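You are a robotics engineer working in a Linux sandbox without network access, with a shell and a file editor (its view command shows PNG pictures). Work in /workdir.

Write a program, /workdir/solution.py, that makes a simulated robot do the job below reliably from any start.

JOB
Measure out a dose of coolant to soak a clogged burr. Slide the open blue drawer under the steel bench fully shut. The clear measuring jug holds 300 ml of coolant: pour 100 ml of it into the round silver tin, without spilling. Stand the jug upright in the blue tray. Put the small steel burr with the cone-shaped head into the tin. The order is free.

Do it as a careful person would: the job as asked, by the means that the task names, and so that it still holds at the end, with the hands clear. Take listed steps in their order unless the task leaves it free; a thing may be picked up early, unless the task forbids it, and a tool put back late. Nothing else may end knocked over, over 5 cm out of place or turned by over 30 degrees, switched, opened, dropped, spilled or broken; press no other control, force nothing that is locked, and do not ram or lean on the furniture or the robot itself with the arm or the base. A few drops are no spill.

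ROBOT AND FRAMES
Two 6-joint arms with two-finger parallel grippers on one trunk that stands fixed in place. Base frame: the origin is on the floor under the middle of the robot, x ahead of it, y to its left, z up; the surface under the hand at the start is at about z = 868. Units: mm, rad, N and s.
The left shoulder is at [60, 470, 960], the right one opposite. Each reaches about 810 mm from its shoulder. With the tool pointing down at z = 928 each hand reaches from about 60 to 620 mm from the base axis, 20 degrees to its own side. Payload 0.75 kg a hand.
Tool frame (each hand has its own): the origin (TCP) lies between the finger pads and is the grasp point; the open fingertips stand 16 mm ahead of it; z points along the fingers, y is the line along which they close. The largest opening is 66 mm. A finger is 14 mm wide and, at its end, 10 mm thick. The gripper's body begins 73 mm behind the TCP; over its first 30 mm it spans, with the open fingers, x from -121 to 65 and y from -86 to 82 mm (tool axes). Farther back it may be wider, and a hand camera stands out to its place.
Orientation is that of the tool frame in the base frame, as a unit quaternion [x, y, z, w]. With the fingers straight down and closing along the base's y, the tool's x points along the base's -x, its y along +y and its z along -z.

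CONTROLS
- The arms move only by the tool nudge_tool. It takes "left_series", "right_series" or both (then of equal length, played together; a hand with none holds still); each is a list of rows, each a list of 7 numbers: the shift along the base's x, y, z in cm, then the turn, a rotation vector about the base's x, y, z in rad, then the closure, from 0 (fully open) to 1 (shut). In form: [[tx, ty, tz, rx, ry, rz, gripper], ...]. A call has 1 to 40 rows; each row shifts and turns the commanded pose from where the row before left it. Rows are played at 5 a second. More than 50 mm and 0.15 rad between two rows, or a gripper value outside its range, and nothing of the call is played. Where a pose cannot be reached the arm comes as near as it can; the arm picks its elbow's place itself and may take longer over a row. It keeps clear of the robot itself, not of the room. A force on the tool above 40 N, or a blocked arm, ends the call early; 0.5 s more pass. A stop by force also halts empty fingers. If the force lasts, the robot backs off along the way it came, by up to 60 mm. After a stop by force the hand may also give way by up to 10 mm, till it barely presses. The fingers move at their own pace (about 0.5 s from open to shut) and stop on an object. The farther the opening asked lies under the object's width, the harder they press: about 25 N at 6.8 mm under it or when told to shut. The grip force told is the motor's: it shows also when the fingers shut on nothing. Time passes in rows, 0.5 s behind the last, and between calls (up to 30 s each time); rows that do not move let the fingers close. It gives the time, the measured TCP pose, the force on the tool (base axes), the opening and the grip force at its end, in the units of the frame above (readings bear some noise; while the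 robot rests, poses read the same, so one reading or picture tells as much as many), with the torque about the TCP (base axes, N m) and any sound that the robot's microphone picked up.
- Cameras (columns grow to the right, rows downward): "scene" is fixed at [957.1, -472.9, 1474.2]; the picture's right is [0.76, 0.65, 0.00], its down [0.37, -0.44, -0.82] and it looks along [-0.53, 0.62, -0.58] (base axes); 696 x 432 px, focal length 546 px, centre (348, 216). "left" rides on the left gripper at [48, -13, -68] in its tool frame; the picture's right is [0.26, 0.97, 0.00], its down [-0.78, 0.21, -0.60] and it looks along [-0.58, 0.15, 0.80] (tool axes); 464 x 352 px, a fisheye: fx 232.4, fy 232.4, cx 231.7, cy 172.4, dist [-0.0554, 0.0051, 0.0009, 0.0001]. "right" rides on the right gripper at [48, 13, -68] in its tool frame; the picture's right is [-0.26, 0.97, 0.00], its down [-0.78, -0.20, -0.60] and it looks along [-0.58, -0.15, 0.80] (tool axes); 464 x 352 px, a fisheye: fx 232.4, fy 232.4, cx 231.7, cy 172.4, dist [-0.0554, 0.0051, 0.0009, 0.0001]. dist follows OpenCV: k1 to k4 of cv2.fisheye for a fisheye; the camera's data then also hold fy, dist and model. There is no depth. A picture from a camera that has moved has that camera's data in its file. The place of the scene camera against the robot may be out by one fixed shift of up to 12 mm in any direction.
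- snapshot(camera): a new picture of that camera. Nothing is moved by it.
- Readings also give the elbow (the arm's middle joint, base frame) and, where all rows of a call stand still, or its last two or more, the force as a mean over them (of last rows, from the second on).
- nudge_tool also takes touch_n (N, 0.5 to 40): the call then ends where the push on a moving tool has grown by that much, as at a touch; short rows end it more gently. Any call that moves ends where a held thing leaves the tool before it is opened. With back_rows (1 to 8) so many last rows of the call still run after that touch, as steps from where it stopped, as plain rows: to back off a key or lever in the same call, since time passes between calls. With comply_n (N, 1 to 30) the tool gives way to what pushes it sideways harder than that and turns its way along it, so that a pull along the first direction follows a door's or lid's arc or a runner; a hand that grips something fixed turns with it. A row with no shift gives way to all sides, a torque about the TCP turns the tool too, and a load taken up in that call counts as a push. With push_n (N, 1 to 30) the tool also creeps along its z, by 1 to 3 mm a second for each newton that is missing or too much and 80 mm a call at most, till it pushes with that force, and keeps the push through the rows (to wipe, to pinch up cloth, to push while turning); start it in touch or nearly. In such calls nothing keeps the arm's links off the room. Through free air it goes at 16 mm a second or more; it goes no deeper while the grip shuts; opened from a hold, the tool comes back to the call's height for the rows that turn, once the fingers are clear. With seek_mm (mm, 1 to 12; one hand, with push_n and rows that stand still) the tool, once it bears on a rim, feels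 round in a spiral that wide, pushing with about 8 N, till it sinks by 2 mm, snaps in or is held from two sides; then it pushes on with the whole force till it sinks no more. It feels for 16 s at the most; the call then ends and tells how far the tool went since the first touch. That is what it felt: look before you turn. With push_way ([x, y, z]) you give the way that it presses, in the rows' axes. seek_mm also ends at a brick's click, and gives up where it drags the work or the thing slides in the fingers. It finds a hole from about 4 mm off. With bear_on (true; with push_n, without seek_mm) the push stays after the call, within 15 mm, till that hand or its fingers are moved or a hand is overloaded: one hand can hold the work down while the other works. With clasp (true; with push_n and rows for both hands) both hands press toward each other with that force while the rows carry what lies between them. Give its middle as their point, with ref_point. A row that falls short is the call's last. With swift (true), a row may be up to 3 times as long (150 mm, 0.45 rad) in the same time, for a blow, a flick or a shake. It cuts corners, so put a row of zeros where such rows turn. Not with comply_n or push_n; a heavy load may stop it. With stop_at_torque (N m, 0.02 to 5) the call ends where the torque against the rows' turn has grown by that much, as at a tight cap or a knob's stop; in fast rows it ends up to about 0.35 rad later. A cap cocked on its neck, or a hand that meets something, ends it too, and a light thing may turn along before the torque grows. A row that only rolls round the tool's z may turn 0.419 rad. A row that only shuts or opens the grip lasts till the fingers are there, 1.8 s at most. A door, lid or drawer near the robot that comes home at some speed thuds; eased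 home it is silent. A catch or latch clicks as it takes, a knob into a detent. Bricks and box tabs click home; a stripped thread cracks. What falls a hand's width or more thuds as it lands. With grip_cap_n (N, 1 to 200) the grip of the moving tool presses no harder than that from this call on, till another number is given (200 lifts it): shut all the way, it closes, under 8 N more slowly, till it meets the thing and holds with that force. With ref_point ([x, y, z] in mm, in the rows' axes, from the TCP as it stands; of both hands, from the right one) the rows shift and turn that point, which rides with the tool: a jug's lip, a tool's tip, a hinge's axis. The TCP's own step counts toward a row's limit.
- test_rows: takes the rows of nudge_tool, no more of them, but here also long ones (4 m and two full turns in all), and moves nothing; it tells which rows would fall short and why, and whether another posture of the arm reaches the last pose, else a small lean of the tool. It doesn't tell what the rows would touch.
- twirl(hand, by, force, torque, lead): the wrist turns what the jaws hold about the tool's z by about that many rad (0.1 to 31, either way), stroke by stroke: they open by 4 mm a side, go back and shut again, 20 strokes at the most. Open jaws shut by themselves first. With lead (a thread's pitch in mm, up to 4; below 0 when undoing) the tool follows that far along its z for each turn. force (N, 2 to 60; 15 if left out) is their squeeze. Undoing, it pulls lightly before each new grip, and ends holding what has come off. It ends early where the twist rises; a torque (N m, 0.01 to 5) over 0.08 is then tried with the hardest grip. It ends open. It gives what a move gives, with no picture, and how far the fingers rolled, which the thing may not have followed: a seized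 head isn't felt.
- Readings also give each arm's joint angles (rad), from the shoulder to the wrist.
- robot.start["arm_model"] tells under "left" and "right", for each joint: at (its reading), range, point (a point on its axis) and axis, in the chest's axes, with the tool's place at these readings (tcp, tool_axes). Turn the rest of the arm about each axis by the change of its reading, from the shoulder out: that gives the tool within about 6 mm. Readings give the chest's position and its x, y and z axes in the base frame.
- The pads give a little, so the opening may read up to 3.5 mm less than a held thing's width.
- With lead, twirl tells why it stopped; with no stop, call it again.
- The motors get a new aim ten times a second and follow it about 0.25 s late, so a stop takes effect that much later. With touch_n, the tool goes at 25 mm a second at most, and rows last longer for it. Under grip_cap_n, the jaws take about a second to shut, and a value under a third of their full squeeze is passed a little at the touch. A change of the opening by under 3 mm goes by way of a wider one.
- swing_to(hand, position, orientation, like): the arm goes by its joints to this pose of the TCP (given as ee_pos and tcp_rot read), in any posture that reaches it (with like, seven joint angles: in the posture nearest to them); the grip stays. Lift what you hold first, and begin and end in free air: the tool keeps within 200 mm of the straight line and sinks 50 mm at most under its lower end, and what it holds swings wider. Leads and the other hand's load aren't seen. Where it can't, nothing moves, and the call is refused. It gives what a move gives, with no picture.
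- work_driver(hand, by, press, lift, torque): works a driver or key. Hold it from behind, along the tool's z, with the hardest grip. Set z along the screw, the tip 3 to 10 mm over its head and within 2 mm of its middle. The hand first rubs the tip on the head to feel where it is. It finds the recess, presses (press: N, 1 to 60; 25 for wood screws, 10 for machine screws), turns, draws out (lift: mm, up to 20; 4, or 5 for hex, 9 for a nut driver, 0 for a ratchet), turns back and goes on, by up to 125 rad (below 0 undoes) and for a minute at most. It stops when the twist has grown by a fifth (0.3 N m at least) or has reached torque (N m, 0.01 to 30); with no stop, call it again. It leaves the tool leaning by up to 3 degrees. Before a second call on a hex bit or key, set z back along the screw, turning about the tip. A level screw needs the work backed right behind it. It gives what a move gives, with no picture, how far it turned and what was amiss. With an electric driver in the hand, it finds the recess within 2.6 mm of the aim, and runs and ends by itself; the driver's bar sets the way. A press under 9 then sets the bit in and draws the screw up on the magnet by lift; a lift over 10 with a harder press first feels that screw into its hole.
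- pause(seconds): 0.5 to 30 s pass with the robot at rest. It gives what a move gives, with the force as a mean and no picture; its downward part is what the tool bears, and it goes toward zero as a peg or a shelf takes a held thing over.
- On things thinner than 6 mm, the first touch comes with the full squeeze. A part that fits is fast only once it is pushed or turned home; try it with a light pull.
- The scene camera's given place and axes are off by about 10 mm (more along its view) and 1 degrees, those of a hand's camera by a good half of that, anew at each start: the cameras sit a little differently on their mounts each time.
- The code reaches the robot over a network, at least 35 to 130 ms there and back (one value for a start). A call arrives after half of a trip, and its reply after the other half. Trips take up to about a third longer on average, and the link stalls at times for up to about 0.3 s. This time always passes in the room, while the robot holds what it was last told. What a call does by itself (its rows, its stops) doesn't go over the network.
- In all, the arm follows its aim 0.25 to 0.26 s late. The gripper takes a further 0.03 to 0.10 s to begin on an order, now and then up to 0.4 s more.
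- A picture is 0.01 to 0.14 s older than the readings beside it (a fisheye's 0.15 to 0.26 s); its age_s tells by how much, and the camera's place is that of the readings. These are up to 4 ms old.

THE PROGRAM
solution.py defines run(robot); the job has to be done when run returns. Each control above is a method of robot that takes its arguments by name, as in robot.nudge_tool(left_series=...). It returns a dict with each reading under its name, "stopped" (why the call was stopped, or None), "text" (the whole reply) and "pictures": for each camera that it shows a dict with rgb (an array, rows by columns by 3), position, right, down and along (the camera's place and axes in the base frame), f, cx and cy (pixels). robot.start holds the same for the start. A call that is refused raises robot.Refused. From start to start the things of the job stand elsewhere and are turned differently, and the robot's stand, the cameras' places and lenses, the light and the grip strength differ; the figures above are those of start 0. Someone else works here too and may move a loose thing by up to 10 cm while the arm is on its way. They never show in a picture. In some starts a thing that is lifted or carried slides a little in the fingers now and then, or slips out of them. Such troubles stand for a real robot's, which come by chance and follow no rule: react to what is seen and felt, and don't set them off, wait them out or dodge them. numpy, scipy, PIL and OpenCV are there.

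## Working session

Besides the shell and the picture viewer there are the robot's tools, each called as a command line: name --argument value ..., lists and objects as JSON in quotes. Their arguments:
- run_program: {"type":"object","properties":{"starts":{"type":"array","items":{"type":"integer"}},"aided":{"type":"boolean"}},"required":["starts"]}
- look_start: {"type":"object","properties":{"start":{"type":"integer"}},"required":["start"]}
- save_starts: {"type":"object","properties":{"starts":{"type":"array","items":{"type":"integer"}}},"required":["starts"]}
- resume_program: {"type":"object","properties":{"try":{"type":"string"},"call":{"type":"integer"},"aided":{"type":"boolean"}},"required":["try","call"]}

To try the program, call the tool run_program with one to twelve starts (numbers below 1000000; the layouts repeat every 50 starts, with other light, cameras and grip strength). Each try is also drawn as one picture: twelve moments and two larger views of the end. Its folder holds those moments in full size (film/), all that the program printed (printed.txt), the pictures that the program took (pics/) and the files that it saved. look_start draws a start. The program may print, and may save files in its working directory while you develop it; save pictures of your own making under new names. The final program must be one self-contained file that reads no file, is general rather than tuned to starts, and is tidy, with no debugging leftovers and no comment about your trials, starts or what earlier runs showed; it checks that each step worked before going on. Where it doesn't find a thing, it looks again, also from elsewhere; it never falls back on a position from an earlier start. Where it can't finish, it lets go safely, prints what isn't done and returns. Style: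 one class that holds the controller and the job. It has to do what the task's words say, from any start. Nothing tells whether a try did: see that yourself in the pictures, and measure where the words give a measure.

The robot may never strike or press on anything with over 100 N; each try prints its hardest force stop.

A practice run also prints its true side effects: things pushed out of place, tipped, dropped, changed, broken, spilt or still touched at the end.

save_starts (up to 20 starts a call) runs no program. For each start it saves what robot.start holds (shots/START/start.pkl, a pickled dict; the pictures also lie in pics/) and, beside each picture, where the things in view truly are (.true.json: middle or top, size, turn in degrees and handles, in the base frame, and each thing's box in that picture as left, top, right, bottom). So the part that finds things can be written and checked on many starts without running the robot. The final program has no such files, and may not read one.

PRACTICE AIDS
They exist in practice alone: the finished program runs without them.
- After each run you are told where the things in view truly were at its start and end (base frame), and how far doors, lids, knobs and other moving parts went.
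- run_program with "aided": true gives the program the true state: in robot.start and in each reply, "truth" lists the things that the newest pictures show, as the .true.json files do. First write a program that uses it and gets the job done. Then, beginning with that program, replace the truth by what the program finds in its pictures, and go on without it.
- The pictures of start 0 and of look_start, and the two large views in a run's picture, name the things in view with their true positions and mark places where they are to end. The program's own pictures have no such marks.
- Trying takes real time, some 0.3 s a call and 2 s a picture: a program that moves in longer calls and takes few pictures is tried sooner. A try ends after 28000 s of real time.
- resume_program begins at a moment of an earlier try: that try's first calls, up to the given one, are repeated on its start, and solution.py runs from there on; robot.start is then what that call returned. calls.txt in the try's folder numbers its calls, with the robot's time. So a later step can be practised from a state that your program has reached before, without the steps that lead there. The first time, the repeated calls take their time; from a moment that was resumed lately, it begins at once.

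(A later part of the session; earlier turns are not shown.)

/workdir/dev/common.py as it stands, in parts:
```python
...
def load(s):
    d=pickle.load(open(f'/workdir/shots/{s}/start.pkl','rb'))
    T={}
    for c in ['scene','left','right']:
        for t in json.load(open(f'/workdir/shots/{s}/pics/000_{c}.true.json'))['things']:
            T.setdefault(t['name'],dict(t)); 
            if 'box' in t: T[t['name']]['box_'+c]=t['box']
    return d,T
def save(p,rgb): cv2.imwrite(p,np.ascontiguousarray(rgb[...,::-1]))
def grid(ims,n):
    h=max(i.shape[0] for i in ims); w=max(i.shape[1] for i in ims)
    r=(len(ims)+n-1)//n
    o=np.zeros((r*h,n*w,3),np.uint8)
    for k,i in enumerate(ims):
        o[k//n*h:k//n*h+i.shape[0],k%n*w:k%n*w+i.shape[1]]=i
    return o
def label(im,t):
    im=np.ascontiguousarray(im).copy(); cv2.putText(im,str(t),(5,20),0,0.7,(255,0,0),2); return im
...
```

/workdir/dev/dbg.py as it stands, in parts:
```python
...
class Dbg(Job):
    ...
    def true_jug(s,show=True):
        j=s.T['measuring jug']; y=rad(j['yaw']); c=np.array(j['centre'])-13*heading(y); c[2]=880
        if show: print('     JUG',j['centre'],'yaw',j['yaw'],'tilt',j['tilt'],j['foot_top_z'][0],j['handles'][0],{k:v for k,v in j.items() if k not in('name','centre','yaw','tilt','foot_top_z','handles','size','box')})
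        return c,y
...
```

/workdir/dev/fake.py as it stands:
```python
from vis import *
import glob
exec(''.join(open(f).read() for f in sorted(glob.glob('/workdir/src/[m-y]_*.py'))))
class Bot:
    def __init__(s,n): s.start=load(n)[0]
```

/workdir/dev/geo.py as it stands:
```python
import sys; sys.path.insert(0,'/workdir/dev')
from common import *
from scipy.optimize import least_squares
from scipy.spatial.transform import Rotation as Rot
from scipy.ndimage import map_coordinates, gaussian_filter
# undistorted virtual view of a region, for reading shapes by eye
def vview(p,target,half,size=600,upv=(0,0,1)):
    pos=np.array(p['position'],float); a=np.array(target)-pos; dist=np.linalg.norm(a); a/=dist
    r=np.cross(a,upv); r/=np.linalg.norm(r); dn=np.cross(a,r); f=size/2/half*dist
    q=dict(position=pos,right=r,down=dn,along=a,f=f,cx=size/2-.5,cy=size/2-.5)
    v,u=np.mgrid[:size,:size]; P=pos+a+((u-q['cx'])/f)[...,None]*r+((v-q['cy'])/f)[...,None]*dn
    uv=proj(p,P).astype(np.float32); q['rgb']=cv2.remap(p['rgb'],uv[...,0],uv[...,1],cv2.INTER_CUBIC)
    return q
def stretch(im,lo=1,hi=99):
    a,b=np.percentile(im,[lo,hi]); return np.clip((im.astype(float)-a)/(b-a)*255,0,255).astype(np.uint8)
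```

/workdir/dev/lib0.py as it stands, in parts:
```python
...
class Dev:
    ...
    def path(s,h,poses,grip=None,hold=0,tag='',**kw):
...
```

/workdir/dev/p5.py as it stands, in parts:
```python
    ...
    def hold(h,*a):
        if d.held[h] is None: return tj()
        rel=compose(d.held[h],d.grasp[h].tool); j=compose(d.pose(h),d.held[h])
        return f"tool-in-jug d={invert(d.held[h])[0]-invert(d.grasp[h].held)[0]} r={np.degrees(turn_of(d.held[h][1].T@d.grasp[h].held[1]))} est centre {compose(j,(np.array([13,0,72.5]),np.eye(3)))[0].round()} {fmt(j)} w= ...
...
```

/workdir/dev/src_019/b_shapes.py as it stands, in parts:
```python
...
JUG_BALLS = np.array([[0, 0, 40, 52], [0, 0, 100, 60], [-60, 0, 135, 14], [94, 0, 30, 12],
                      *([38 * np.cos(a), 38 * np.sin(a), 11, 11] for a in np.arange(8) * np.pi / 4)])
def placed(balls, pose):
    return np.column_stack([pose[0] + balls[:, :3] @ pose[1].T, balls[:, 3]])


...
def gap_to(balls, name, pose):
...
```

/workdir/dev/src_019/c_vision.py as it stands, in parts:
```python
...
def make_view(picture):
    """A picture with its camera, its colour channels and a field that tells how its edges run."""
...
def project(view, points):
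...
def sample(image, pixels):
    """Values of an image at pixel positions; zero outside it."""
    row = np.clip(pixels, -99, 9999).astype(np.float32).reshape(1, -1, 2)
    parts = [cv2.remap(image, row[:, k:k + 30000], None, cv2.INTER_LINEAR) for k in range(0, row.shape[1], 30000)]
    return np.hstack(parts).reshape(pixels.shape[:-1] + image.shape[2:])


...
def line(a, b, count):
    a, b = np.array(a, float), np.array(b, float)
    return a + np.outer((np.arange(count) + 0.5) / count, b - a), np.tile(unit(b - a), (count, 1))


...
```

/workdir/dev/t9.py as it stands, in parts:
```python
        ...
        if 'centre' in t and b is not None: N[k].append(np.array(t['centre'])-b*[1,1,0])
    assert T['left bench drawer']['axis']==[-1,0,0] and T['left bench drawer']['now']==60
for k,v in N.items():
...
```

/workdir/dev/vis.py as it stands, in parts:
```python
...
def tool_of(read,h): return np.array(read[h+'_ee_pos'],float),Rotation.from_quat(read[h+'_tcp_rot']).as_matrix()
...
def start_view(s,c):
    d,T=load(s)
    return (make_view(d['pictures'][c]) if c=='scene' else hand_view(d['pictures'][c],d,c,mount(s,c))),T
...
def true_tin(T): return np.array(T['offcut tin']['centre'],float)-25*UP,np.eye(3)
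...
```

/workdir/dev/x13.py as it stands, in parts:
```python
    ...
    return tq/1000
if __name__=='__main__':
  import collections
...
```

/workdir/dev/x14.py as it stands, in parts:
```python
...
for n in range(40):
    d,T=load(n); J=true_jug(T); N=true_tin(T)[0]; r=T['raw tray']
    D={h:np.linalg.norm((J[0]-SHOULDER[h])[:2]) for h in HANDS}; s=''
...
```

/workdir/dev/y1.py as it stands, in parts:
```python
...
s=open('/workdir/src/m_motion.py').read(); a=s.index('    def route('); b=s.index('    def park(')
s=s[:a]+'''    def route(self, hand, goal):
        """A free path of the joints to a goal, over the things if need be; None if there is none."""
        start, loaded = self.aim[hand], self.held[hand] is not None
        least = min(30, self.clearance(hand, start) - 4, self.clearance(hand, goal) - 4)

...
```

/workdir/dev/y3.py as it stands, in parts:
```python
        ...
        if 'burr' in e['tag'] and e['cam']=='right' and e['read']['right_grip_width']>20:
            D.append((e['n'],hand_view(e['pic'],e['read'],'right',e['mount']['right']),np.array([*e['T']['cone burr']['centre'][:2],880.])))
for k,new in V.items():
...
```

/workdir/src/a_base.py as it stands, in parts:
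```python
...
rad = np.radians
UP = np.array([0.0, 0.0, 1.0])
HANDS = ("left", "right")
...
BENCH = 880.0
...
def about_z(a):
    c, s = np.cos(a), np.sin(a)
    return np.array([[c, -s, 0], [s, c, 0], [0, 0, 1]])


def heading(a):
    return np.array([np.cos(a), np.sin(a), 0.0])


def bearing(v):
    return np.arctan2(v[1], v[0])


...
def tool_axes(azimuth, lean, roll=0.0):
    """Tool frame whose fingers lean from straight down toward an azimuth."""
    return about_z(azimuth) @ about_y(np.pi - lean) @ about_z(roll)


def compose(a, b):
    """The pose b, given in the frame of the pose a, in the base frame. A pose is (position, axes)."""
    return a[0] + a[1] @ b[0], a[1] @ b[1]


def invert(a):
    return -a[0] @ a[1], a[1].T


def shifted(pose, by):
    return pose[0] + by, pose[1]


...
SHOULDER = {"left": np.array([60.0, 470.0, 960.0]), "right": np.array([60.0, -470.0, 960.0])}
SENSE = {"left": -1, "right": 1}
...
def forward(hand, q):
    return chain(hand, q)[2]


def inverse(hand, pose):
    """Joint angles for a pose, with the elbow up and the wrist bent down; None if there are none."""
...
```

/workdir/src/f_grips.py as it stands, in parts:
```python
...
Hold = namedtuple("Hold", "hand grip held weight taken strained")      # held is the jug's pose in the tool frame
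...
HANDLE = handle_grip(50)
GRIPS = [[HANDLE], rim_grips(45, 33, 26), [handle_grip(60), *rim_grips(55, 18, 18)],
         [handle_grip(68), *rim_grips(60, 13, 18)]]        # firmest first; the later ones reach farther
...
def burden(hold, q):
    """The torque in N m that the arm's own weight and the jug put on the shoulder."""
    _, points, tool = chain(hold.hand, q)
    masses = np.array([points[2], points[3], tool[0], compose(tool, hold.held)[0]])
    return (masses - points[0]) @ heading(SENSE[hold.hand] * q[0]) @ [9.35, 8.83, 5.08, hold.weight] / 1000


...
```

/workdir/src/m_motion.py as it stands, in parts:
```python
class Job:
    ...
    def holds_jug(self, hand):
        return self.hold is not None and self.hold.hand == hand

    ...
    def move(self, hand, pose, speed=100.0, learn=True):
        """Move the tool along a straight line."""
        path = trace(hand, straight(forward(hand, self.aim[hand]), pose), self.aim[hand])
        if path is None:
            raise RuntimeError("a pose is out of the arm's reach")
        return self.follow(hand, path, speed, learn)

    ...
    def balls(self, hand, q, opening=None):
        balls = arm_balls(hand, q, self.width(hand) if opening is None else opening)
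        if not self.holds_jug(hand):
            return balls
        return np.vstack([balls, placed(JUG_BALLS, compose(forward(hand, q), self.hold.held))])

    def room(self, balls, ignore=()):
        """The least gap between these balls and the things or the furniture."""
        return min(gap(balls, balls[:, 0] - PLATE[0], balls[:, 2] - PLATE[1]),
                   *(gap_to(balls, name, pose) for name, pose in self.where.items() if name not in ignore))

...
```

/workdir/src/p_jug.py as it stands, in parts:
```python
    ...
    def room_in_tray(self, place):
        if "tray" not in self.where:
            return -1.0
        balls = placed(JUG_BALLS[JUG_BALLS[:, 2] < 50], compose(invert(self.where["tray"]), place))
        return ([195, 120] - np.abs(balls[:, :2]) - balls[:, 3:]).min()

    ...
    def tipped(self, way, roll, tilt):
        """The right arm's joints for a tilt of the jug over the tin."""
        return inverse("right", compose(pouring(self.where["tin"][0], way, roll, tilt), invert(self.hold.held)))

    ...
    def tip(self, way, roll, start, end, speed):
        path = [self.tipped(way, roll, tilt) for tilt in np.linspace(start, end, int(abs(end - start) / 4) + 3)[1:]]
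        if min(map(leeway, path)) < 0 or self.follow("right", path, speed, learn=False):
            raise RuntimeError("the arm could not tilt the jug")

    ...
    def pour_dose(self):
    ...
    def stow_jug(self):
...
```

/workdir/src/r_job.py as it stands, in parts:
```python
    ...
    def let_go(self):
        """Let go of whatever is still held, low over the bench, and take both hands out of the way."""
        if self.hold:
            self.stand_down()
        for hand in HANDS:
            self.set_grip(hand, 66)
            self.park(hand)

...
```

```bash
cd /workdir/dev; cat > g5.py <<'E'
from fake import *
import time,traceback
D=np.degrees
class Fake(Job):
    def __init__(j,n,jit=None):
        d,T=load(n); j.now={}; j.grip=dict.fromkeys(HANDS,0.); j.hold=None
        j.aim={h:inverse(h,(SHOULDER[h]+[250,SENSE[h]*20,170],tool_axes(0,rad(20)))) for h in HANDS}
        r=T['raw tray']; j.poured=0.; j.peak=56.; j.out=[]; j.troubled=False
        j.where=dict(bench=(np.array([T['left bench drawer']['handles'][0][0]+95,0,880.]),np.eye(3)),tin=true_tin(T),jug=true_jug(T),tray=(np.array([*r['top'][:2],880.]),about_z(rad(r['yaw']))))
        if jit is not None:
            for k in ('jug','tin'):
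                while True:
                    p=shifted(j.where[k],jit.uniform(30,100)*heading(jit.uniform(0,7))); o=j.where['tin' if k=='jug' else 'jug']
                    if np.linalg.norm(p[0]-o[0])>135 and p[0][0]>j.where['bench'][0][0]+(60 if k=='jug' else 40) and np.linalg.norm((p[0]-SHOULDER['right'])[:2])<(745 if k=='jug' else 620) and gap_to(placed(JUG_BALLS,p),'tray',j.where['tray'])>5: break
                if jit.random()<0.5: j.where[k]=p
        j.tmax=0; j.t=time.time()
    def pose(j,h): return forward(h,j.aim[h])
    def width(j,h): return (21 if j.hold.grip.at_handle else 4) if j.holds_jug(h) else 66
    def follow(j,h,path,speed=100,learn=True):
        j.tmax=max(j.tmax,time.time()-j.t); j.t=time.time()
        j.aim[h]=path[-1]
        if j.holds_jug(h): j.st.append((max(burden(j.hold,q) for q in path),min(D(q[2]) for q in path),compose(j.pose(h),j.hold.held)[0][2]-BENCH))
    def settle(j,*a): pass
    def resync(j,*a): pass
    def set_grip(j,*a): pass
    def ease_off(j,*a): pass
    def forget(j,*a): pass
    def locate(j,*a): pass
    def locate_tray(j,*a): pass
    def tray_from_scene(j): return None
    def feel(j,h,*a): j.move(h,shifted(j.pose(h),-14*UP))
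    def look(j,c): return None
    def spot(j,*a): return True
    def search(j,*a): return j.where['tin']
    def call(j,*a,**k): pass
    def gauge(j,t): return j.poured
    def see_hold(j): return False
    def last_look(j,h): return j.where['jug']
    def instalments(j,way,roll,tin):
        j.st=[]; j.tip(way,roll,0,68,1); j.tip(way,roll,68,0,1); j.poured=100.; j.hold=j.hold._replace(weight=3.)
        j.out.append('POUR %d/%d q%d'%(round(D(way-bearing(tin[0]-SHOULDER['right']))),round(D(roll)),min(s[1] for s in j.st)))
    def take_jug(j,h,g):
        j.st=[]; super().take_jug(h,g); rk=[i for i,G in enumerate(GRIPS) if any(x is g for x in G)][0]
        j.out.append('%s%d%s%s %.1f/%d'%(h[0].upper(),rk,'h' if g.at_handle else 'r','*' if j.hold.strained else '',burden(j.hold,j.aim[h]),D(j.aim[h][2])))
    def carry(j,p):
        j.st=[]; super().carry(p); hi=sum(s[2]>60 for s in j.st)
        j.out.append('>(%d,%d,%d)%s b%.1f'%(p[0][0]-j.where['bench'][0][0],p[0][1],D(bearing(p[1][:,0])),' H%d'%hi if hi else '',max(s[0] for s in j.st)))
if __name__=='__main__':
  a=sys.argv[1:]; jit=None
  if a and a[0]=='j': jit=np.random.default_rng(int(a[1])); a=a[2:]
  for n in (map(int,a) if a else range(40)):
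    j=Fake(n,jit); t0=time.time(); w=dict(j.where)
    try: j.pour_dose(); j.stow_jug(); j.out.append('room%d'%j.room_in_tray(j.where['jug'])); j.let_go()
    except Exception as e: j.out.append('EXC '+repr(e)+str([f.name for f in traceback.extract_tb(e.__traceback__)][1:])+str([w[k][0][:2].round() for k in('jug','tin')]))
    print(n,' '.join(j.out),'%.0fs/%.0f'%(time.time()-t0,j.tmax),flush=True)
E
(python g5.py $(seq 0 19) > /tmp/a.txt 2>&1 &  python g5.py $(seq 20 39) > /tmp/b.txt 2>&1; wait); cat /tmp/a.txt /tmp/b.txt | cut -c1-260
```

```text
0 L0h* 12.6/65 >(112,-30,178) b12.7 R0h 11.3/79 >(207,-274,-91) H9 b12.3 EXC AttributeError("'Fake' object has no attribute 'camera'")['pour_dose', 'view_of', 'lookout', '<genexpr>', '<genexpr>'][array([560.,  27.]), array([ 543., -155.])] 1s/1
1 R2r* 12.4/67 >(195,-373,-106) b12.7 R0h 9.7/92 >(88,-381,-74) b10.0 EXC AttributeError("'Fake' object has no attribute 'camera'")['pour_dose', 'view_of', 'lookout', '<genexpr>', '<genexpr>'][array([616., -96.]), array([ 413., -264.])] 5s/4
2 R1r 10.9/76 >(80,-140,156) b10.9 R0h 9.9/89 >(188,-349,-89) H13 b11.9 EXC AttributeError("'Fake' object has no attribute 'camera'")['pour_dose', 'view_of', 'lookout', '<genexpr>', '<genexpr>'][array([415., -57.]), array([ 530., -229.])] 6s/5
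3 R2r* 12.8/62 >(148,-132,-167) b13.0 R0h 10.1/102 >(132,-439,-100) H6 b12.1 EXC AttributeError("'Fake' object has no attribute 'camera'")['pour_dose', 'view_of', 'lookout', '<genexpr>', '<genexpr>'][array([ 646., -119.]), array([ 552., -318.])] 2s/1
4 R1r* 12.5/60 >(216,-110,-171) b12.8 R0h 10.9/92 >(163,-405,-91) H2 b12.5 EXC AttributeError("'Fake' object has no attribute 'camera'")['pour_dose', 'view_of', 'lookout', '<genexpr>', '<genexpr>'][array([595., -95.]), array([ 519., -284.])] 2s/2
5 R0h 11.1/91 >(91,-336,-77) H2 b11.9 EXC AttributeError("'Fake' object has no attribute 'camera'")['pour_dose', 'view_of', 'lookout', '<genexpr>', '<genexpr>'][array([534., -49.]), array([ 467., -219.])] 0s/0
6 R3r* 13.9/45 >(142,-291,-109) b14.2 R0h 9.5/99 >(128,-232,-86) b10.6 EXC AttributeError("'Fake' object has no attribute 'camera'")['pour_dose', 'view_of', 'lookout', '<genexpr>', '<genexpr>'][array([651., -42.]), array([ 503., -116.])] 4s/3
7 R0h 12.2/76 >(158,-345,-83) b12.4 EXC AttributeError("'Fake' object has no attribute 'camera'")['pour_dose', 'view_of', 'lookout', '<genexpr>', '<genexpr>'][array([577., -33.]), array([ 492., -226.])] 1s/1
8 R1r* 12.3/62 >(175,-451,-107) b12.6 R0h 10.8/76 >(145,-341,-93) b10.7 EXC AttributeError("'Fake' object has no attribute 'camera'")['pour_dose', 'view_of', 'lookout', '<genexpr>', '<genexpr>'][array([526., -46.]), array([ 539., -221.])] 5s/4
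9 R2r* 13.8/42 >(197,-406,-113) b14.1 R0h 10.7/82 >(188,-360,-105) b10.7 EXC AttributeError("'Fake' object has no attribute 'camera'")['pour_dose', 'view_of', 'lookout', '<genexpr>', '<genexpr>'][array([658., -67.]), array([ 598., -239.])] 4s/3
10 R2r* 13.8/41 >(202,-234,-94) b14.2 R0h 10.8/80 >(127,-209,-72) b10.7 EXC AttributeError("'Fake' object has no attribute 'camera'")['pour_dose', 'view_of', 'lookout', '<genexpr>', '<genexpr>'][array([609.,   0.]), array([433., -99.])] 7s/6
11 R1r* 12.4/62 >(117,-469,-104) b12.7 R0h 9.7/87 >(144,-389,-94) b10.4 EXC AttributeError("'Fake' object has no attribute 'camera'")['pour_dose', 'view_of', 'lookout', '<genexpr>', '<genexpr>'][array([585., -98.]), array([ 545., -268.])] 5s/5
12 R0h 11.8/72 >(200,-321,-91) H8 b11.8 EXC AttributeError("'Fake' object has no attribute 'camera'")['pour_dose', 'view_of', 'lookout', '<genexpr>', '<genexpr>'][array([528., -63.]), array([ 541., -201.])] 0s/0
13 R3r* 13.9/45 >(136,-453,-123) b14.2 R0h 10.0/91 >(138,-394,-109) b10.5 EXC AttributeError("'Fake' object has no attribute 'camera'")['pour_dose', 'view_of', 'lookout', '<genexpr>', '<genexpr>'][array([ 700., -115.]), array([ 605., -274.])] 2s/2
14 L0h* 12.5/65 >(107,-27,179) b13.5 R0h 11.3/80 >(185,-449,-96) H3 b12.4 EXC AttributeError("'Fake' object has no attribute 'camera'")['pour_dose', 'view_of', 'lookout', '<genexpr>', '<genexpr>'][array([406., -88.]), array([ 546., -328.])] 1s/1
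15 R0h 12.2/67 >(117,-360,-74) H5 b12.2 EXC AttributeError("'Fake' object has no attribute 'camera'")['pour_dose', 'view_of', 'lookout', '<genexpr>', '<genexpr>'][array([564., -85.]), array([ 441., -243.])] 0s/0
16 R2r 12.3/69 >(140,-260,-84) b12.2 R0h 9.8/88 >(95,-237,-63) b10.1 EXC AttributeError("'Fake' object has no attribute 'camera'")['pour_dose', 'view_of', 'lookout', '<genexpr>', '<genexpr>'][array([570., -42.]), array([ 393., -131.])] 5s/3
17 L0h 11.0/95 >(110,10,180) b12.2 R0h 11.5/75 >(142,-305,-65) H5 b12.4 EXC AttributeError("'Fake' object has no attribute 'camera'")['pour_dose', 'view_of', 'lookout', '<genexpr>', '<genexpr>'][array([466., -24.]), array([ 400., -194.])] 2s/1
18 L0h 10.5/97 >(80,10,180) b11.1 R0h 11.7/73 >(182,-487,-106) H4 b12.3 EXC AttributeError("'Fake' object has no attribute 'camera'")['pour_dose', 'view_of', 'lookout', '<genexpr>', '<genexpr>'][array([487.,  38.]), array([ 564., -368.])] 3s/1
19 R3r* 14.1/40 >(251,-263,-180) b14.3 R0h 9.8/106 >(180,-229,-86) H6 b11.1 EXC AttributeError("'Fake' object has no attribute 'camera'")['pour_dose', 'view_of', 'lookout', '<genexpr>', '<genexpr>'][array([644., -17.]), array([ 504., -113.])] 2s/1
20 R0h 10.8/90 >(152,-345,-94) H7 b10.7 EXC AttributeError("'Fake' object has no attribute 'camera'")['pour_dose', 'view_of', 'lookout', '<genexpr>', '<genexpr>'][array([487., -47.]), array([ 548., -224.])] 0s/0
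21 L0h 12.0/73 >(80,-20,180) b11.9 R0h 11.0/82 >(105,-268,-63) H5 b12.3 EXC AttributeError("'Fake' object has no attribute 'camera'")['pour_dose', 'view_of', 'lookout', '<genexpr>', '<genexpr>'][array([492.,  -3.]), array([ 408., -160.])] 2s/1
22 R1r* 12.4/59 >(118,-53,-162) b12.9 R0h 10.8/94 >(109,-332,-82) H5 b11.8 EXC AttributeError("'Fake' object has no attribute 'camera'")['pour_dose', 'view_of', 'lookout', '<genexpr>', '<genexpr>'][array([545., -36.]), array([ 490., -214.])] 2s/1
23 R0h 11.1/74 >(200,-342,-93) H9 b12.5 EXC AttributeError("'Fake' object has no attribute 'camera'")['pour_dose', 'view_of', 'lookout', '<genexpr>', '<genexpr>'][array([437., -61.]), array([ 545., -221.])] 0s/0
24 R2r* 14.0/36 >(222,-371,167) b14.3 R0h 9.6/106 >(131,-340,-88) H6 b11.1 EXC AttributeError("'Fake' object has no attribute 'camera'")['pour_dose', 'view_of', 'lookout', '<genexpr>', '<genexpr>'][array([652., -42.]), array([ 520., -220.])] 3s/2
25 R1r 11.2/73 >(110,-80,-167) b11.3 R0h 10.4/97 >(117,-351,-90) H6 b12.3 EXC AttributeError("'Fake' object has no attribute 'camera'")['pour_dose', 'view_of', 'lookout', '<genexpr>', '<genexpr>'][array([501., -65.]), array([ 515., -230.])] 2s/1
26 R1r* 12.5/48 >(122,-55,-171) b13.5 R0h 11.2/88 >(145,-330,-92) H8 b12.0 EXC AttributeError("'Fake' object has no attribute 'camera'")['pour_dose', 'view_of', 'lookout', '<genexpr>', '<genexpr>'][array([537., -54.]), array([ 537., -210.])] 6s/5
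27 R1r 9.5/96 >(110,-230,-96) b9.4 R0h 8.4/108 >(182,-511,-104) H6 b10.3 EXC AttributeError("'Fake' object has no attribute 'camera'")['pour_dose', 'view_of', 'lookout', '<genexpr>', '<genexpr>'][array([ 448., -121.]), array([ 559., -391.])] 5s/3
28 R0h 10.9/89 >(185,-343,-103) H9 b10.9 EXC AttributeError("'Fake' object has no attribute 'camera'")['pour_dose', 'view_of', 'lookout', '<genexpr>', '<genexpr>'][array([512., -65.]), array([ 591., -222.])] 0s/0
29 R1r 11.5/74 >(80,-170,156) b11.5 R0h 10.0/90 >(191,-349,-104) H10 b10.7 EXC AttributeError("'Fake' object has no attribute 'camera'")['pour_dose', 'view_of', 'lookout', '<genexpr>', '<genexpr>'][array([493., -51.]), array([ 599., -228.])] 3s/2
30 L0h* 12.7/75 >(103,-12,176) b12.9 R0h 11.7/72 >(199,-351,-100) H8 b11.7 EXC AttributeError("'Fake' object has no attribute 'camera'")['pour_dose', 'view_of', 'lookout', '<genexpr>', '<genexpr>'][array([542., -55.]), array([ 558., -230.])] 1s/1
31 R1r 11.6/72 >(110,-50,-23) b11.6 R1r 10.9/76 >(80,-110,-108) b10.9 R0h 8.4/116 >(188,-323,-91) H7 b10.3 EXC AttributeError("'Fake' object has no attribute 'camera'")['pour_dose', 'view_of', 'lookout', '<genexpr>', '<genexpr>'][array([463., -32.]), array([ 5
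32 R0h 10.2/98 >(201,-413,-111) H9 b10.7 EXC AttributeError("'Fake' object has no attribute 'camera'")['pour_dose', 'view_of', 'lookout', '<genexpr>', '<genexpr>'][array([ 529., -113.]), array([ 623., -293.])] 0s/0
33 R0h 11.9/74 >(111,-329,-82) H6 b11.9 EXC AttributeError("'Fake' object has no attribute 'camera'")['pour_dose', 'view_of', 'lookout', '<genexpr>', '<genexpr>'][array([568., -75.]), array([ 492., -211.])] 0s/0
34 R1r 10.2/87 >(110,-110,-72) b10.2 R0h 11.0/76 >(106,-427,-82) H6 b11.3 EXC AttributeError("'Fake' object has no attribute 'camera'")['pour_dose', 'view_of', 'lookout', '<genexpr>', '<genexpr>'][array([ 487., -153.]), array([ 447., -307.])] 5s/3
35 R0h 10.7/91 >(169,-370,-86) H6 b12.0 EXC AttributeError("'Fake' object has no attribute 'camera'")['pour_dose', 'view_of', 'lookout', '<genexpr>', '<genexpr>'][array([ 541., -104.]), array([ 510., -250.])] 0s/0
36 R3r* 14.4/30 >(274,-329,-149) b14.7 R0h 11.0/94 >(126,-379,-88) b12.2 EXC AttributeError("'Fake' object has no attribute 'camera'")['pour_dose', 'view_of', 'lookout', '<genexpr>', '<genexpr>'][array([704., -87.]), array([ 519., -258.])] 1s/1
37 L0h* 14.1/43 >(148,-47,-178) b14.2 R0h 11.3/83 >(148,-335,-77) H2 b12.3 EXC AttributeError("'Fake' object has no attribute 'camera'")['pour_dose', 'view_of', 'lookout', '<genexpr>', '<genexpr>'][array([593., -56.]), array([ 475., -218.])] 1s/1
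38 R1r 11.2/78 >(80,-200,-96) b11.1 R0h 7.9/114 >(201,-419,-98) H5 b10.4 EXC AttributeError("'Fake' object has no attribute 'camera'")['pour_dose', 'view_of', 'lookout', '<genexpr>', '<genexpr>'][array([471., -55.]), array([ 560., -298.])] 5s/3
39 R1r 11.2/76 >(110,-200,144) b11.2 R0h 9.8/88 >(201,-458,-102) H9 b12.0 EXC AttributeError("'Fake' object has no attribute 'camera'")['pour_dose', 'view_of', 'lookout', '<genexpr>', '<genexpr>'][array([448., -42.]), array([ 569., -337.])] 6s/4
```

```bash
cd /workdir/dev; python - <<'E'
s=open('g5.py').read()
s=s.replace("        j.tmax=0;","        j.camera={h:compose(invert(tool_of(d,h)),(v['eye'],v['axes'].T)) for h in HANDS for v in [make_view(d['pictures'][h])]}\n        j.tmax=0;")
open('g5.py','w').write(s)
E
(python g5.py $(seq 0 19) > /tmp/a.txt 2>&1 &  python g5.py $(seq 20 39) > /tmp/b.txt 2>&1; wait); cat /tmp/a.txt /tmp/b.txt | sed 's/ .*POUR/ POUR/' | cut -c1-260; ls ../runs/019_start5 ../runs/019_start5/film
```

```text
0 POUR 75/20 q61 >(110,-20,180) H10 b12.5 L0h 11.7/65 >(298,323,-165) H6 b11.6 room60 3s/1
1 POUR 75/0 q81 >(110,-50,168) b12.1 L0h 11.7/70 >(162,183,-169) H6 b11.6 room61 7s/3
2 POUR 75/12 q63 >(110,-20,180) b12.5 L0h 11.7/65 >(226,321,-143) H6 b11.8 room61 10s/6
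3 POUR 70/8 q63 >(110,10,180) H3 b11.9 L0h 11.7/68 >(263,243,-169) H6 b11.6 room61 4s/1
4 POUR 70/4 q63 >(110,-20,180) H2 b12.2 L0h 11.7/65 >(209,234,-141) H7 b11.6 room61 4s/2
5 POUR 75/4 q67 >(80,-20,180) b11.7 L0h 11.9/62 >(202,274,-178) H7 b11.9 room60 2s/1
6 POUR 75/20 q64 >(110,40,-167) H5 b12.0 L0h 11.7/62 >(171,370,115) H7 b11.7 room68 4s/2
7 POUR 75/8 q67 >(110,-50,168) b12.5 L0h 11.7/70 >(231,233,124) H6 b12.2 room61 3s/1
8 POUR 75/16 q66 >(110,10,180) b12.0 L0h 11.7/68 >(281,347,-154) H6 b12.2 room68 6s/3
9 POUR 75/24 q65 >(110,10,180) H9 b12.0 L0h 11.7/68 >(167,250,176) H6 b11.6 room61 5s/3
10 POUR 75/12 q64 >(110,70,-167) b12.1 L0h 10.5/80 >(188,379,149) H6 b10.4 room68 6s/3
11 POUR 75/12 q64 >(80,10,180) H3 b12.0 L0h 11.3/73 >(179,317,-170) H8 b11.2 room61 6s/4
12 POUR 75/16 q62 >(110,-20,180) H6 b12.5 L0h 11.7/65 >(203,219,-172) H6 b11.6 room68 2s/1
13 POUR 75/24 q67 >(80,10,-156) H8 b12.2 L2r 11.6/68 >(80,100,168) b11.5 L0h 9.8/98 >(272,195,155) H6 b11.9 room46 7s/2
14 POUR 75/8 q64 >(110,-20,180) H2 b12.5 L0h 11.7/65 >(160,276,-175) H6 b11.6 room68 5s/2
15 POUR 75/0 q72 >(110,-20,180) b12.4 L0h 11.7/65 >(193,244,-153) H7 b11.6 room61 2s/1
16 POUR 75/4 q68 >(110,10,180) H4 b12.0 L0h 11.0/75 >(212,289,117) H6 b11.9 room61 7s/3
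17 POUR 75/0 q73 >(140,10,180) b12.5 L0h 10.8/78 >(168,272,-162) H6 b10.7 room61 4s/1
18 POUR 70/8 q63 >(110,10,180) H3 b12.5 L0h 11.0/75 >(204,328,-180) H6 b11.0 room68 6s/2
19 POUR 75/20 q63 >(110,40,-167) H7 b11.8 L0h 11.1/70 >(207,382,-166) H6 b11.1 room68 4s/1
20 POUR 75/16 q64 >(80,-20,180) b12.5 L0h 11.9/62 >(254,232,125) H6 b11.9 room61 3s/1
21 POUR 75/0 q64 >(80,-20,180) b12.5 L0h 11.3/69 >(239,258,-173) H6 b11.5 room68 4s/1
22 POUR 75/8 q66 >(110,10,180) b12.1 L0h 11.7/68 >(243,316,121) H7 b11.6 room68 6s/2
23 POUR 75/16 q65 >(110,-20,180) b12.4 L0h 11.7/65 >(307,325,117) H7 b11.6 room68 3s/1
24 POUR 75/12 q65 >(110,10,180) b12.1 L0h 11.7/68 >(329,261,146) H8 b12.1 room46 5s/2
25 POUR 70/8 q63 >(80,-20,180) b12.3 L0h 11.9/62 >(171,276,110) H6 b11.8 room68 4s/1
26 POUR 75/16 q65 >(80,-20,180) b12.5 L0h 11.9/62 >(260,210,114) H7 b11.8 room60 7s/5
27 POUR 75/8 q64 >(80,-50,168) H3 b12.5 L0h 11.4/74 >(232,215,110) H7 b11.3 room68 7s/3
28 POUR 75/24 q65 >(80,10,180) H8 b11.5 L0h 11.3/73 >(179,241,-148) H7 b11.2 room60 2s/1
29 POUR 75/24 q63 >(80,-20,180) H7 b12.5 L0h 11.9/62 >(182,285,112) H8 b11.9 room67 5s/2
30 POUR 70/16 q63 >(110,10,180) b12.4 L0h 11.0/75 >(204,399,135) H6 b11.0 room68 4s/1
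31 POUR 75/16 q67 >(110,40,-167) b12.5 L0h 11.1/70 >(290,260,110) H6 b12.2 room61 14s/9
32 POUR 75/24 q63 >(80,-20,180) H8 b12.5 L0h 11.9/62 >(153,272,-143) H6 b12.0 room67 2s/1
33 POUR 75/8 q65 >(80,10,180) b12.0 L0h 11.3/73 >(212,200,138) H6 b11.3 room61 2s/1
34 POUR 75/0 q79 >(110,10,180) b12.4 L0h 11.0/75 >(286,234,175) H6 b11.6 room68 7s/4
35 POUR 75/8 q66 >(110,-20,180) b12.5 L0h 11.7/65 >(228,252,-141) H8 b11.6 room60 2s/1
36 POUR 75/8 q64 >(80,10,180) H3 b12.0 L0h 11.3/73 >(252,286,178) H6 b11.7 room68 4s/1
37 POUR 75/4 q64 >(110,10,180) H2 b12.0 L0h 11.0/75 >(229,260,-175) H6 b11.0 room61 3s/1
38 POUR 75/12 q63 >(110,-20,180) H2 b12.5 L0h 11.7/65 >(236,285,-149) H6 b11.8 room60 7s/3
39 POUR 75/12 q64 >(110,-20,180) H3 b12.5 L0h 11.7/65 >(279,256,177) H6 b11.9 room68 7s/3
../runs/019_start5:
calls.txt
film.png
log.pkl
mlog.pkl
printed.txt
solution.py
trace.txtls: cannot access '../runs/019_start5/film': No such file or directory
```

```bash
cd /workdir/dev; cat > g6.py <<'E'
from g5 import *
for n in (0,9,29):
    j=Fake(n); j.hold=Hold('right',HANDLE,HANDLE.held,4.,None,False); tin=j.where['tin'][0]; print(n)
    for aside in range(45,91,5):
        s=''
        for roll in (8,12,16,20,24):
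            way=bearing(tin-SHOULDER['right'])+rad(aside); P=[j.tipped(way,rad(roll),t) for t in (0,20,40,50,60,68,74)]
            if any(q is None for q in P): s+='%-32s'%'-'; continue
            P=np.array(P); s+='%-32s'%('q3 %d/%d/%d q5<%d l%.2f r%d'%(D(P[0,2]),D(P[4,2]),D(P[:,2].min()),D(P[:,4].max()),min(map(leeway,P)),min(j.room(j.balls('right',q),('jug','bench')) for q in P)))
        print(aside,s)
E
python g6.py
```

```text
0
45 -                               q3 112/64/37 q5<115 l0.03 r21   q3 116/69/46 q5<110 l0.06 r21   q3 119/74/53 q5<106 l0.07 r20   q3 122/78/58 q5<103 l0.11 r20   
50 -                               q3 105/63/38 q5<113 l0.04 r21   q3 109/68/47 q5<107 l0.06 r21   q3 113/73/54 q5<103 l0.08 r20   q3 117/78/60 q5<99 l0.13 r20    
55 -                               q3 98/61/38 q5<110 l0.04 r21    q3 102/67/48 q5<104 l0.06 r21   q3 107/73/56 q5<99 l0.08 r20    q3 111/78/62 q5<95 l0.14 r20    
60 -                               q3 90/58/38 q5<108 l0.04 r21    q3 95/65/48 q5<101 l0.06 r21    q3 100/71/57 q5<96 l0.09 r20    q3 104/77/63 q5<92 l0.15 r20    
65 -                               q3 81/55/38 q5<105 l0.04 r21    q3 86/63/49 q5<99 l0.06 r21     q3 92/70/57 q5<93 l0.09 r20     q3 97/76/64 q5<88 l0.16 r20     
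70 -                               q3 71/52/37 q5<103 l0.03 r21    q3 77/60/48 q5<96 l0.06 r21     q3 83/67/57 q5<90 l0.10 r20     q3 89/74/65 q5<85 l0.16 r20     
75 -                               q3 59/48/35 q5<101 l0.03 r21    q3 66/57/48 q5<94 l0.06 r21     q3 73/65/57 q5<87 l0.09 r20     q3 80/72/65 q5<82 l0.17 r20     
80 -                               q3 43/43/34 q5<100 l0.03 r21    q3 54/53/47 q5<92 l0.06 r21     q3 62/62/56 q5<87 l0.09 r20     q3 69/69/65 q5<82 l0.16 r20     
85 -                               -                               q3 35/49/33 q5<101 l0.02 r21    q3 48/58/46 q5<94 l0.06 r20     q3 57/66/56 q5<89 l0.09 r20     
90 -                               -                               -                               q3 24/54/24 q5<105 l0.00 r20    q3 41/63/41 q5<97 l0.04 r20     
9
45 -                               q3 110/61/30 q5<118 l0.02 r21   q3 114/66/41 q5<112 l0.04 r21   q3 117/71/48 q5<108 l0.06 r20   q3 121/75/55 q5<104 l0.08 r20   
50 -                               q3 103/59/31 q5<116 l0.02 r21   q3 108/65/42 q5<109 l0.05 r21   q3 112/71/50 q5<104 l0.07 r20   q3 115/75/57 q5<100 l0.09 r20   
55 -                               q3 96/57/31 q5<113 l0.02 r21    q3 101/64/43 q5<106 l0.05 r21   q3 105/70/52 q5<101 l0.07 r20   q3 109/75/59 q5<96 l0.11 r20    
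60 -                               q3 88/55/31 q5<110 l0.02 r21    q3 93/62/44 q5<103 l0.05 r21    q3 98/68/53 q5<97 l0.07 r20     q3 102/74/60 q5<93 l0.12 r20    
65 -                               q3 78/51/31 q5<108 l0.02 r21    q3 84/60/44 q5<100 l0.05 r21    q3 90/67/53 q5<94 l0.07 r20     q3 95/73/61 q5<89 l0.13 r20     
70 -                               q3 68/47/29 q5<106 l0.01 r21    q3 75/57/44 q5<98 l0.05 r21     q3 81/64/53 q5<91 l0.07 r20     q3 87/71/61 q5<86 l0.13 r20     
75 -                               q3 55/43/27 q5<105 l0.01 r21    q3 64/53/43 q5<95 l0.05 r21     q3 71/62/53 q5<89 l0.07 r20     q3 77/69/62 q5<83 l0.14 r20     
80 -                               q3 38/37/24 q5<104 l0.00 r21    q3 50/49/42 q5<93 l0.05 r21     q3 59/58/53 q5<87 l0.07 r20     q3 67/66/61 q5<82 l0.13 r20     
85 -                               -                               q3 28/44/24 q5<103 l0.00 r21    q3 43/54/42 q5<95 l0.05 r20     q3 54/63/53 q5<89 l0.07 r20     
90 -                               -                               -                               -                               q3 36/59/36 q5<98 l0.03 r20     
29
45 -                               -                               q3 113/64/37 q5<114 l0.03 r21   q3 116/69/46 q5<109 l0.06 r20   q3 120/74/52 q5<105 l0.07 r20   
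50 -                               q3 102/57/25 q5<118 l0.00 r21   q3 106/63/39 q5<110 l0.04 r21   q3 110/69/48 q5<105 l0.06 r20   q3 114/74/55 q5<101 l0.08 r20   
55 -                               q3 95/55/26 q5<115 l0.01 r21    q3 99/62/40 q5<107 l0.04 r21    q3 104/68/49 q5<102 l0.06 r20   q3 108/73/57 q5<97 l0.09 r20    
60 -                               q3 86/52/25 q5<113 l0.00 r21    q3 92/60/40 q5<104 l0.04 r21    q3 97/67/50 q5<98 l0.07 r20     q3 101/72/58 q5<93 l0.10 r20    
65 -                               q3 77/49/24 q5<111 l0.00 r21    q3 83/57/41 q5<101 l0.04 r21    q3 88/65/51 q5<95 l0.07 r20     q3 94/71/59 q5<90 l0.11 r20     
70 -                               -                               q3 73/54/40 q5<99 l0.04 r21     q3 79/62/51 q5<92 l0.07 r20     q3 85/69/59 q5<86 l0.12 r20     
75 -                               -                               q3 62/51/40 q5<97 l0.04 r21     q3 69/60/51 q5<89 l0.07 r20     q3 76/67/60 q5<83 l0.12 r20     
80 -                               -                               q3 47/46/38 q5<95 l0.04 r21     q3 57/56/50 q5<88 l0.07 r20     q3 65/64/59 q5<82 l0.11 r20     
85 -                               -                               -                               q3 40/52/38 q5<96 l0.04 r20     q3 52/61/50 q5<90 l0.07 r20     
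90 -                               -                               -                               -                               q3 32/57/32 q5<99 l0.02 r20     
```

View /workdir/runs/019_start5/film.png

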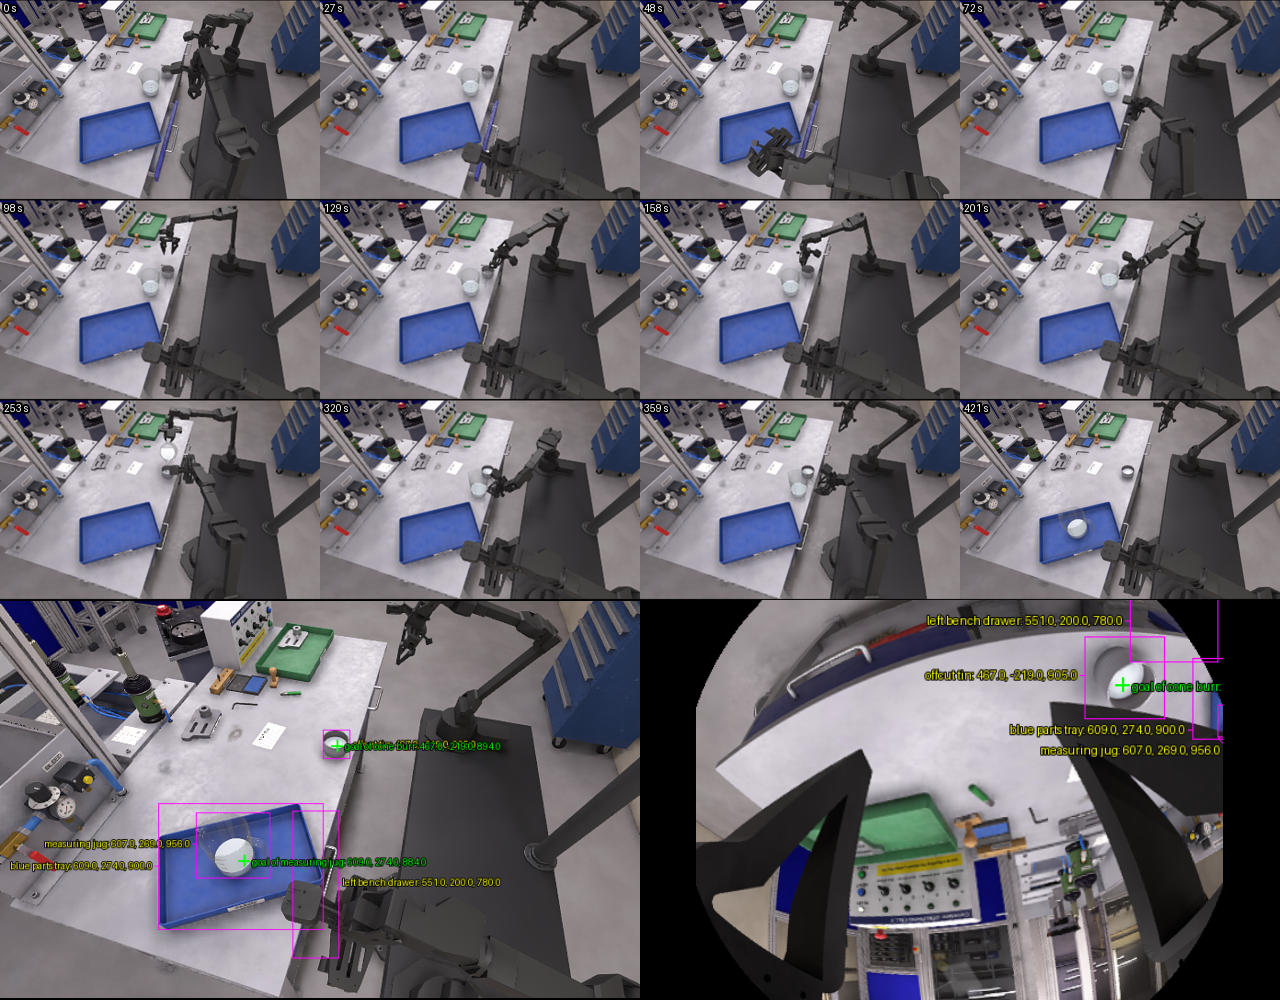

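```bash
cd /workdir/dev; cat > y4.py <<'E'
from vis import *
ims=[]
for s in (0,3,10,13,17,27):
    v,T=start_view(s,'right'); e=T['left bench drawer']['handles'][0][0]+95
    X,Y=np.meshgrid(np.arange(e+600,e-50,-2.),np.arange(100,-800,-2.),indexing='ij')
    P=np.stack([X,Y,0*X+882],-1); im=sample(v['rgb'].astype(np.float32),project(v,P)).astype(np.uint8).copy()
    for k in range(0,601,100): r=int((600-k)/2); cv2.line(im,(0,r),(12,r),(255,0,0)); cv2.putText(im,str(k),(14,r+4),0,.35,(255,0,0)); im[r,::6]=(255,0,0)
    for y in range(0,-801,-100): c=min(int((100-y)/2),449); im[::6,c]=(255,0,0); cv2.putText(im,str(y),(c-14,320),0,.35,(255,0,0))
    ims.append(label(im,'      %d burr y%d'%(s,T['cone burr']['centre'][1])))
save('a.png',grid(ims,3))
E
python y4.py
```

```text
(no output)
```

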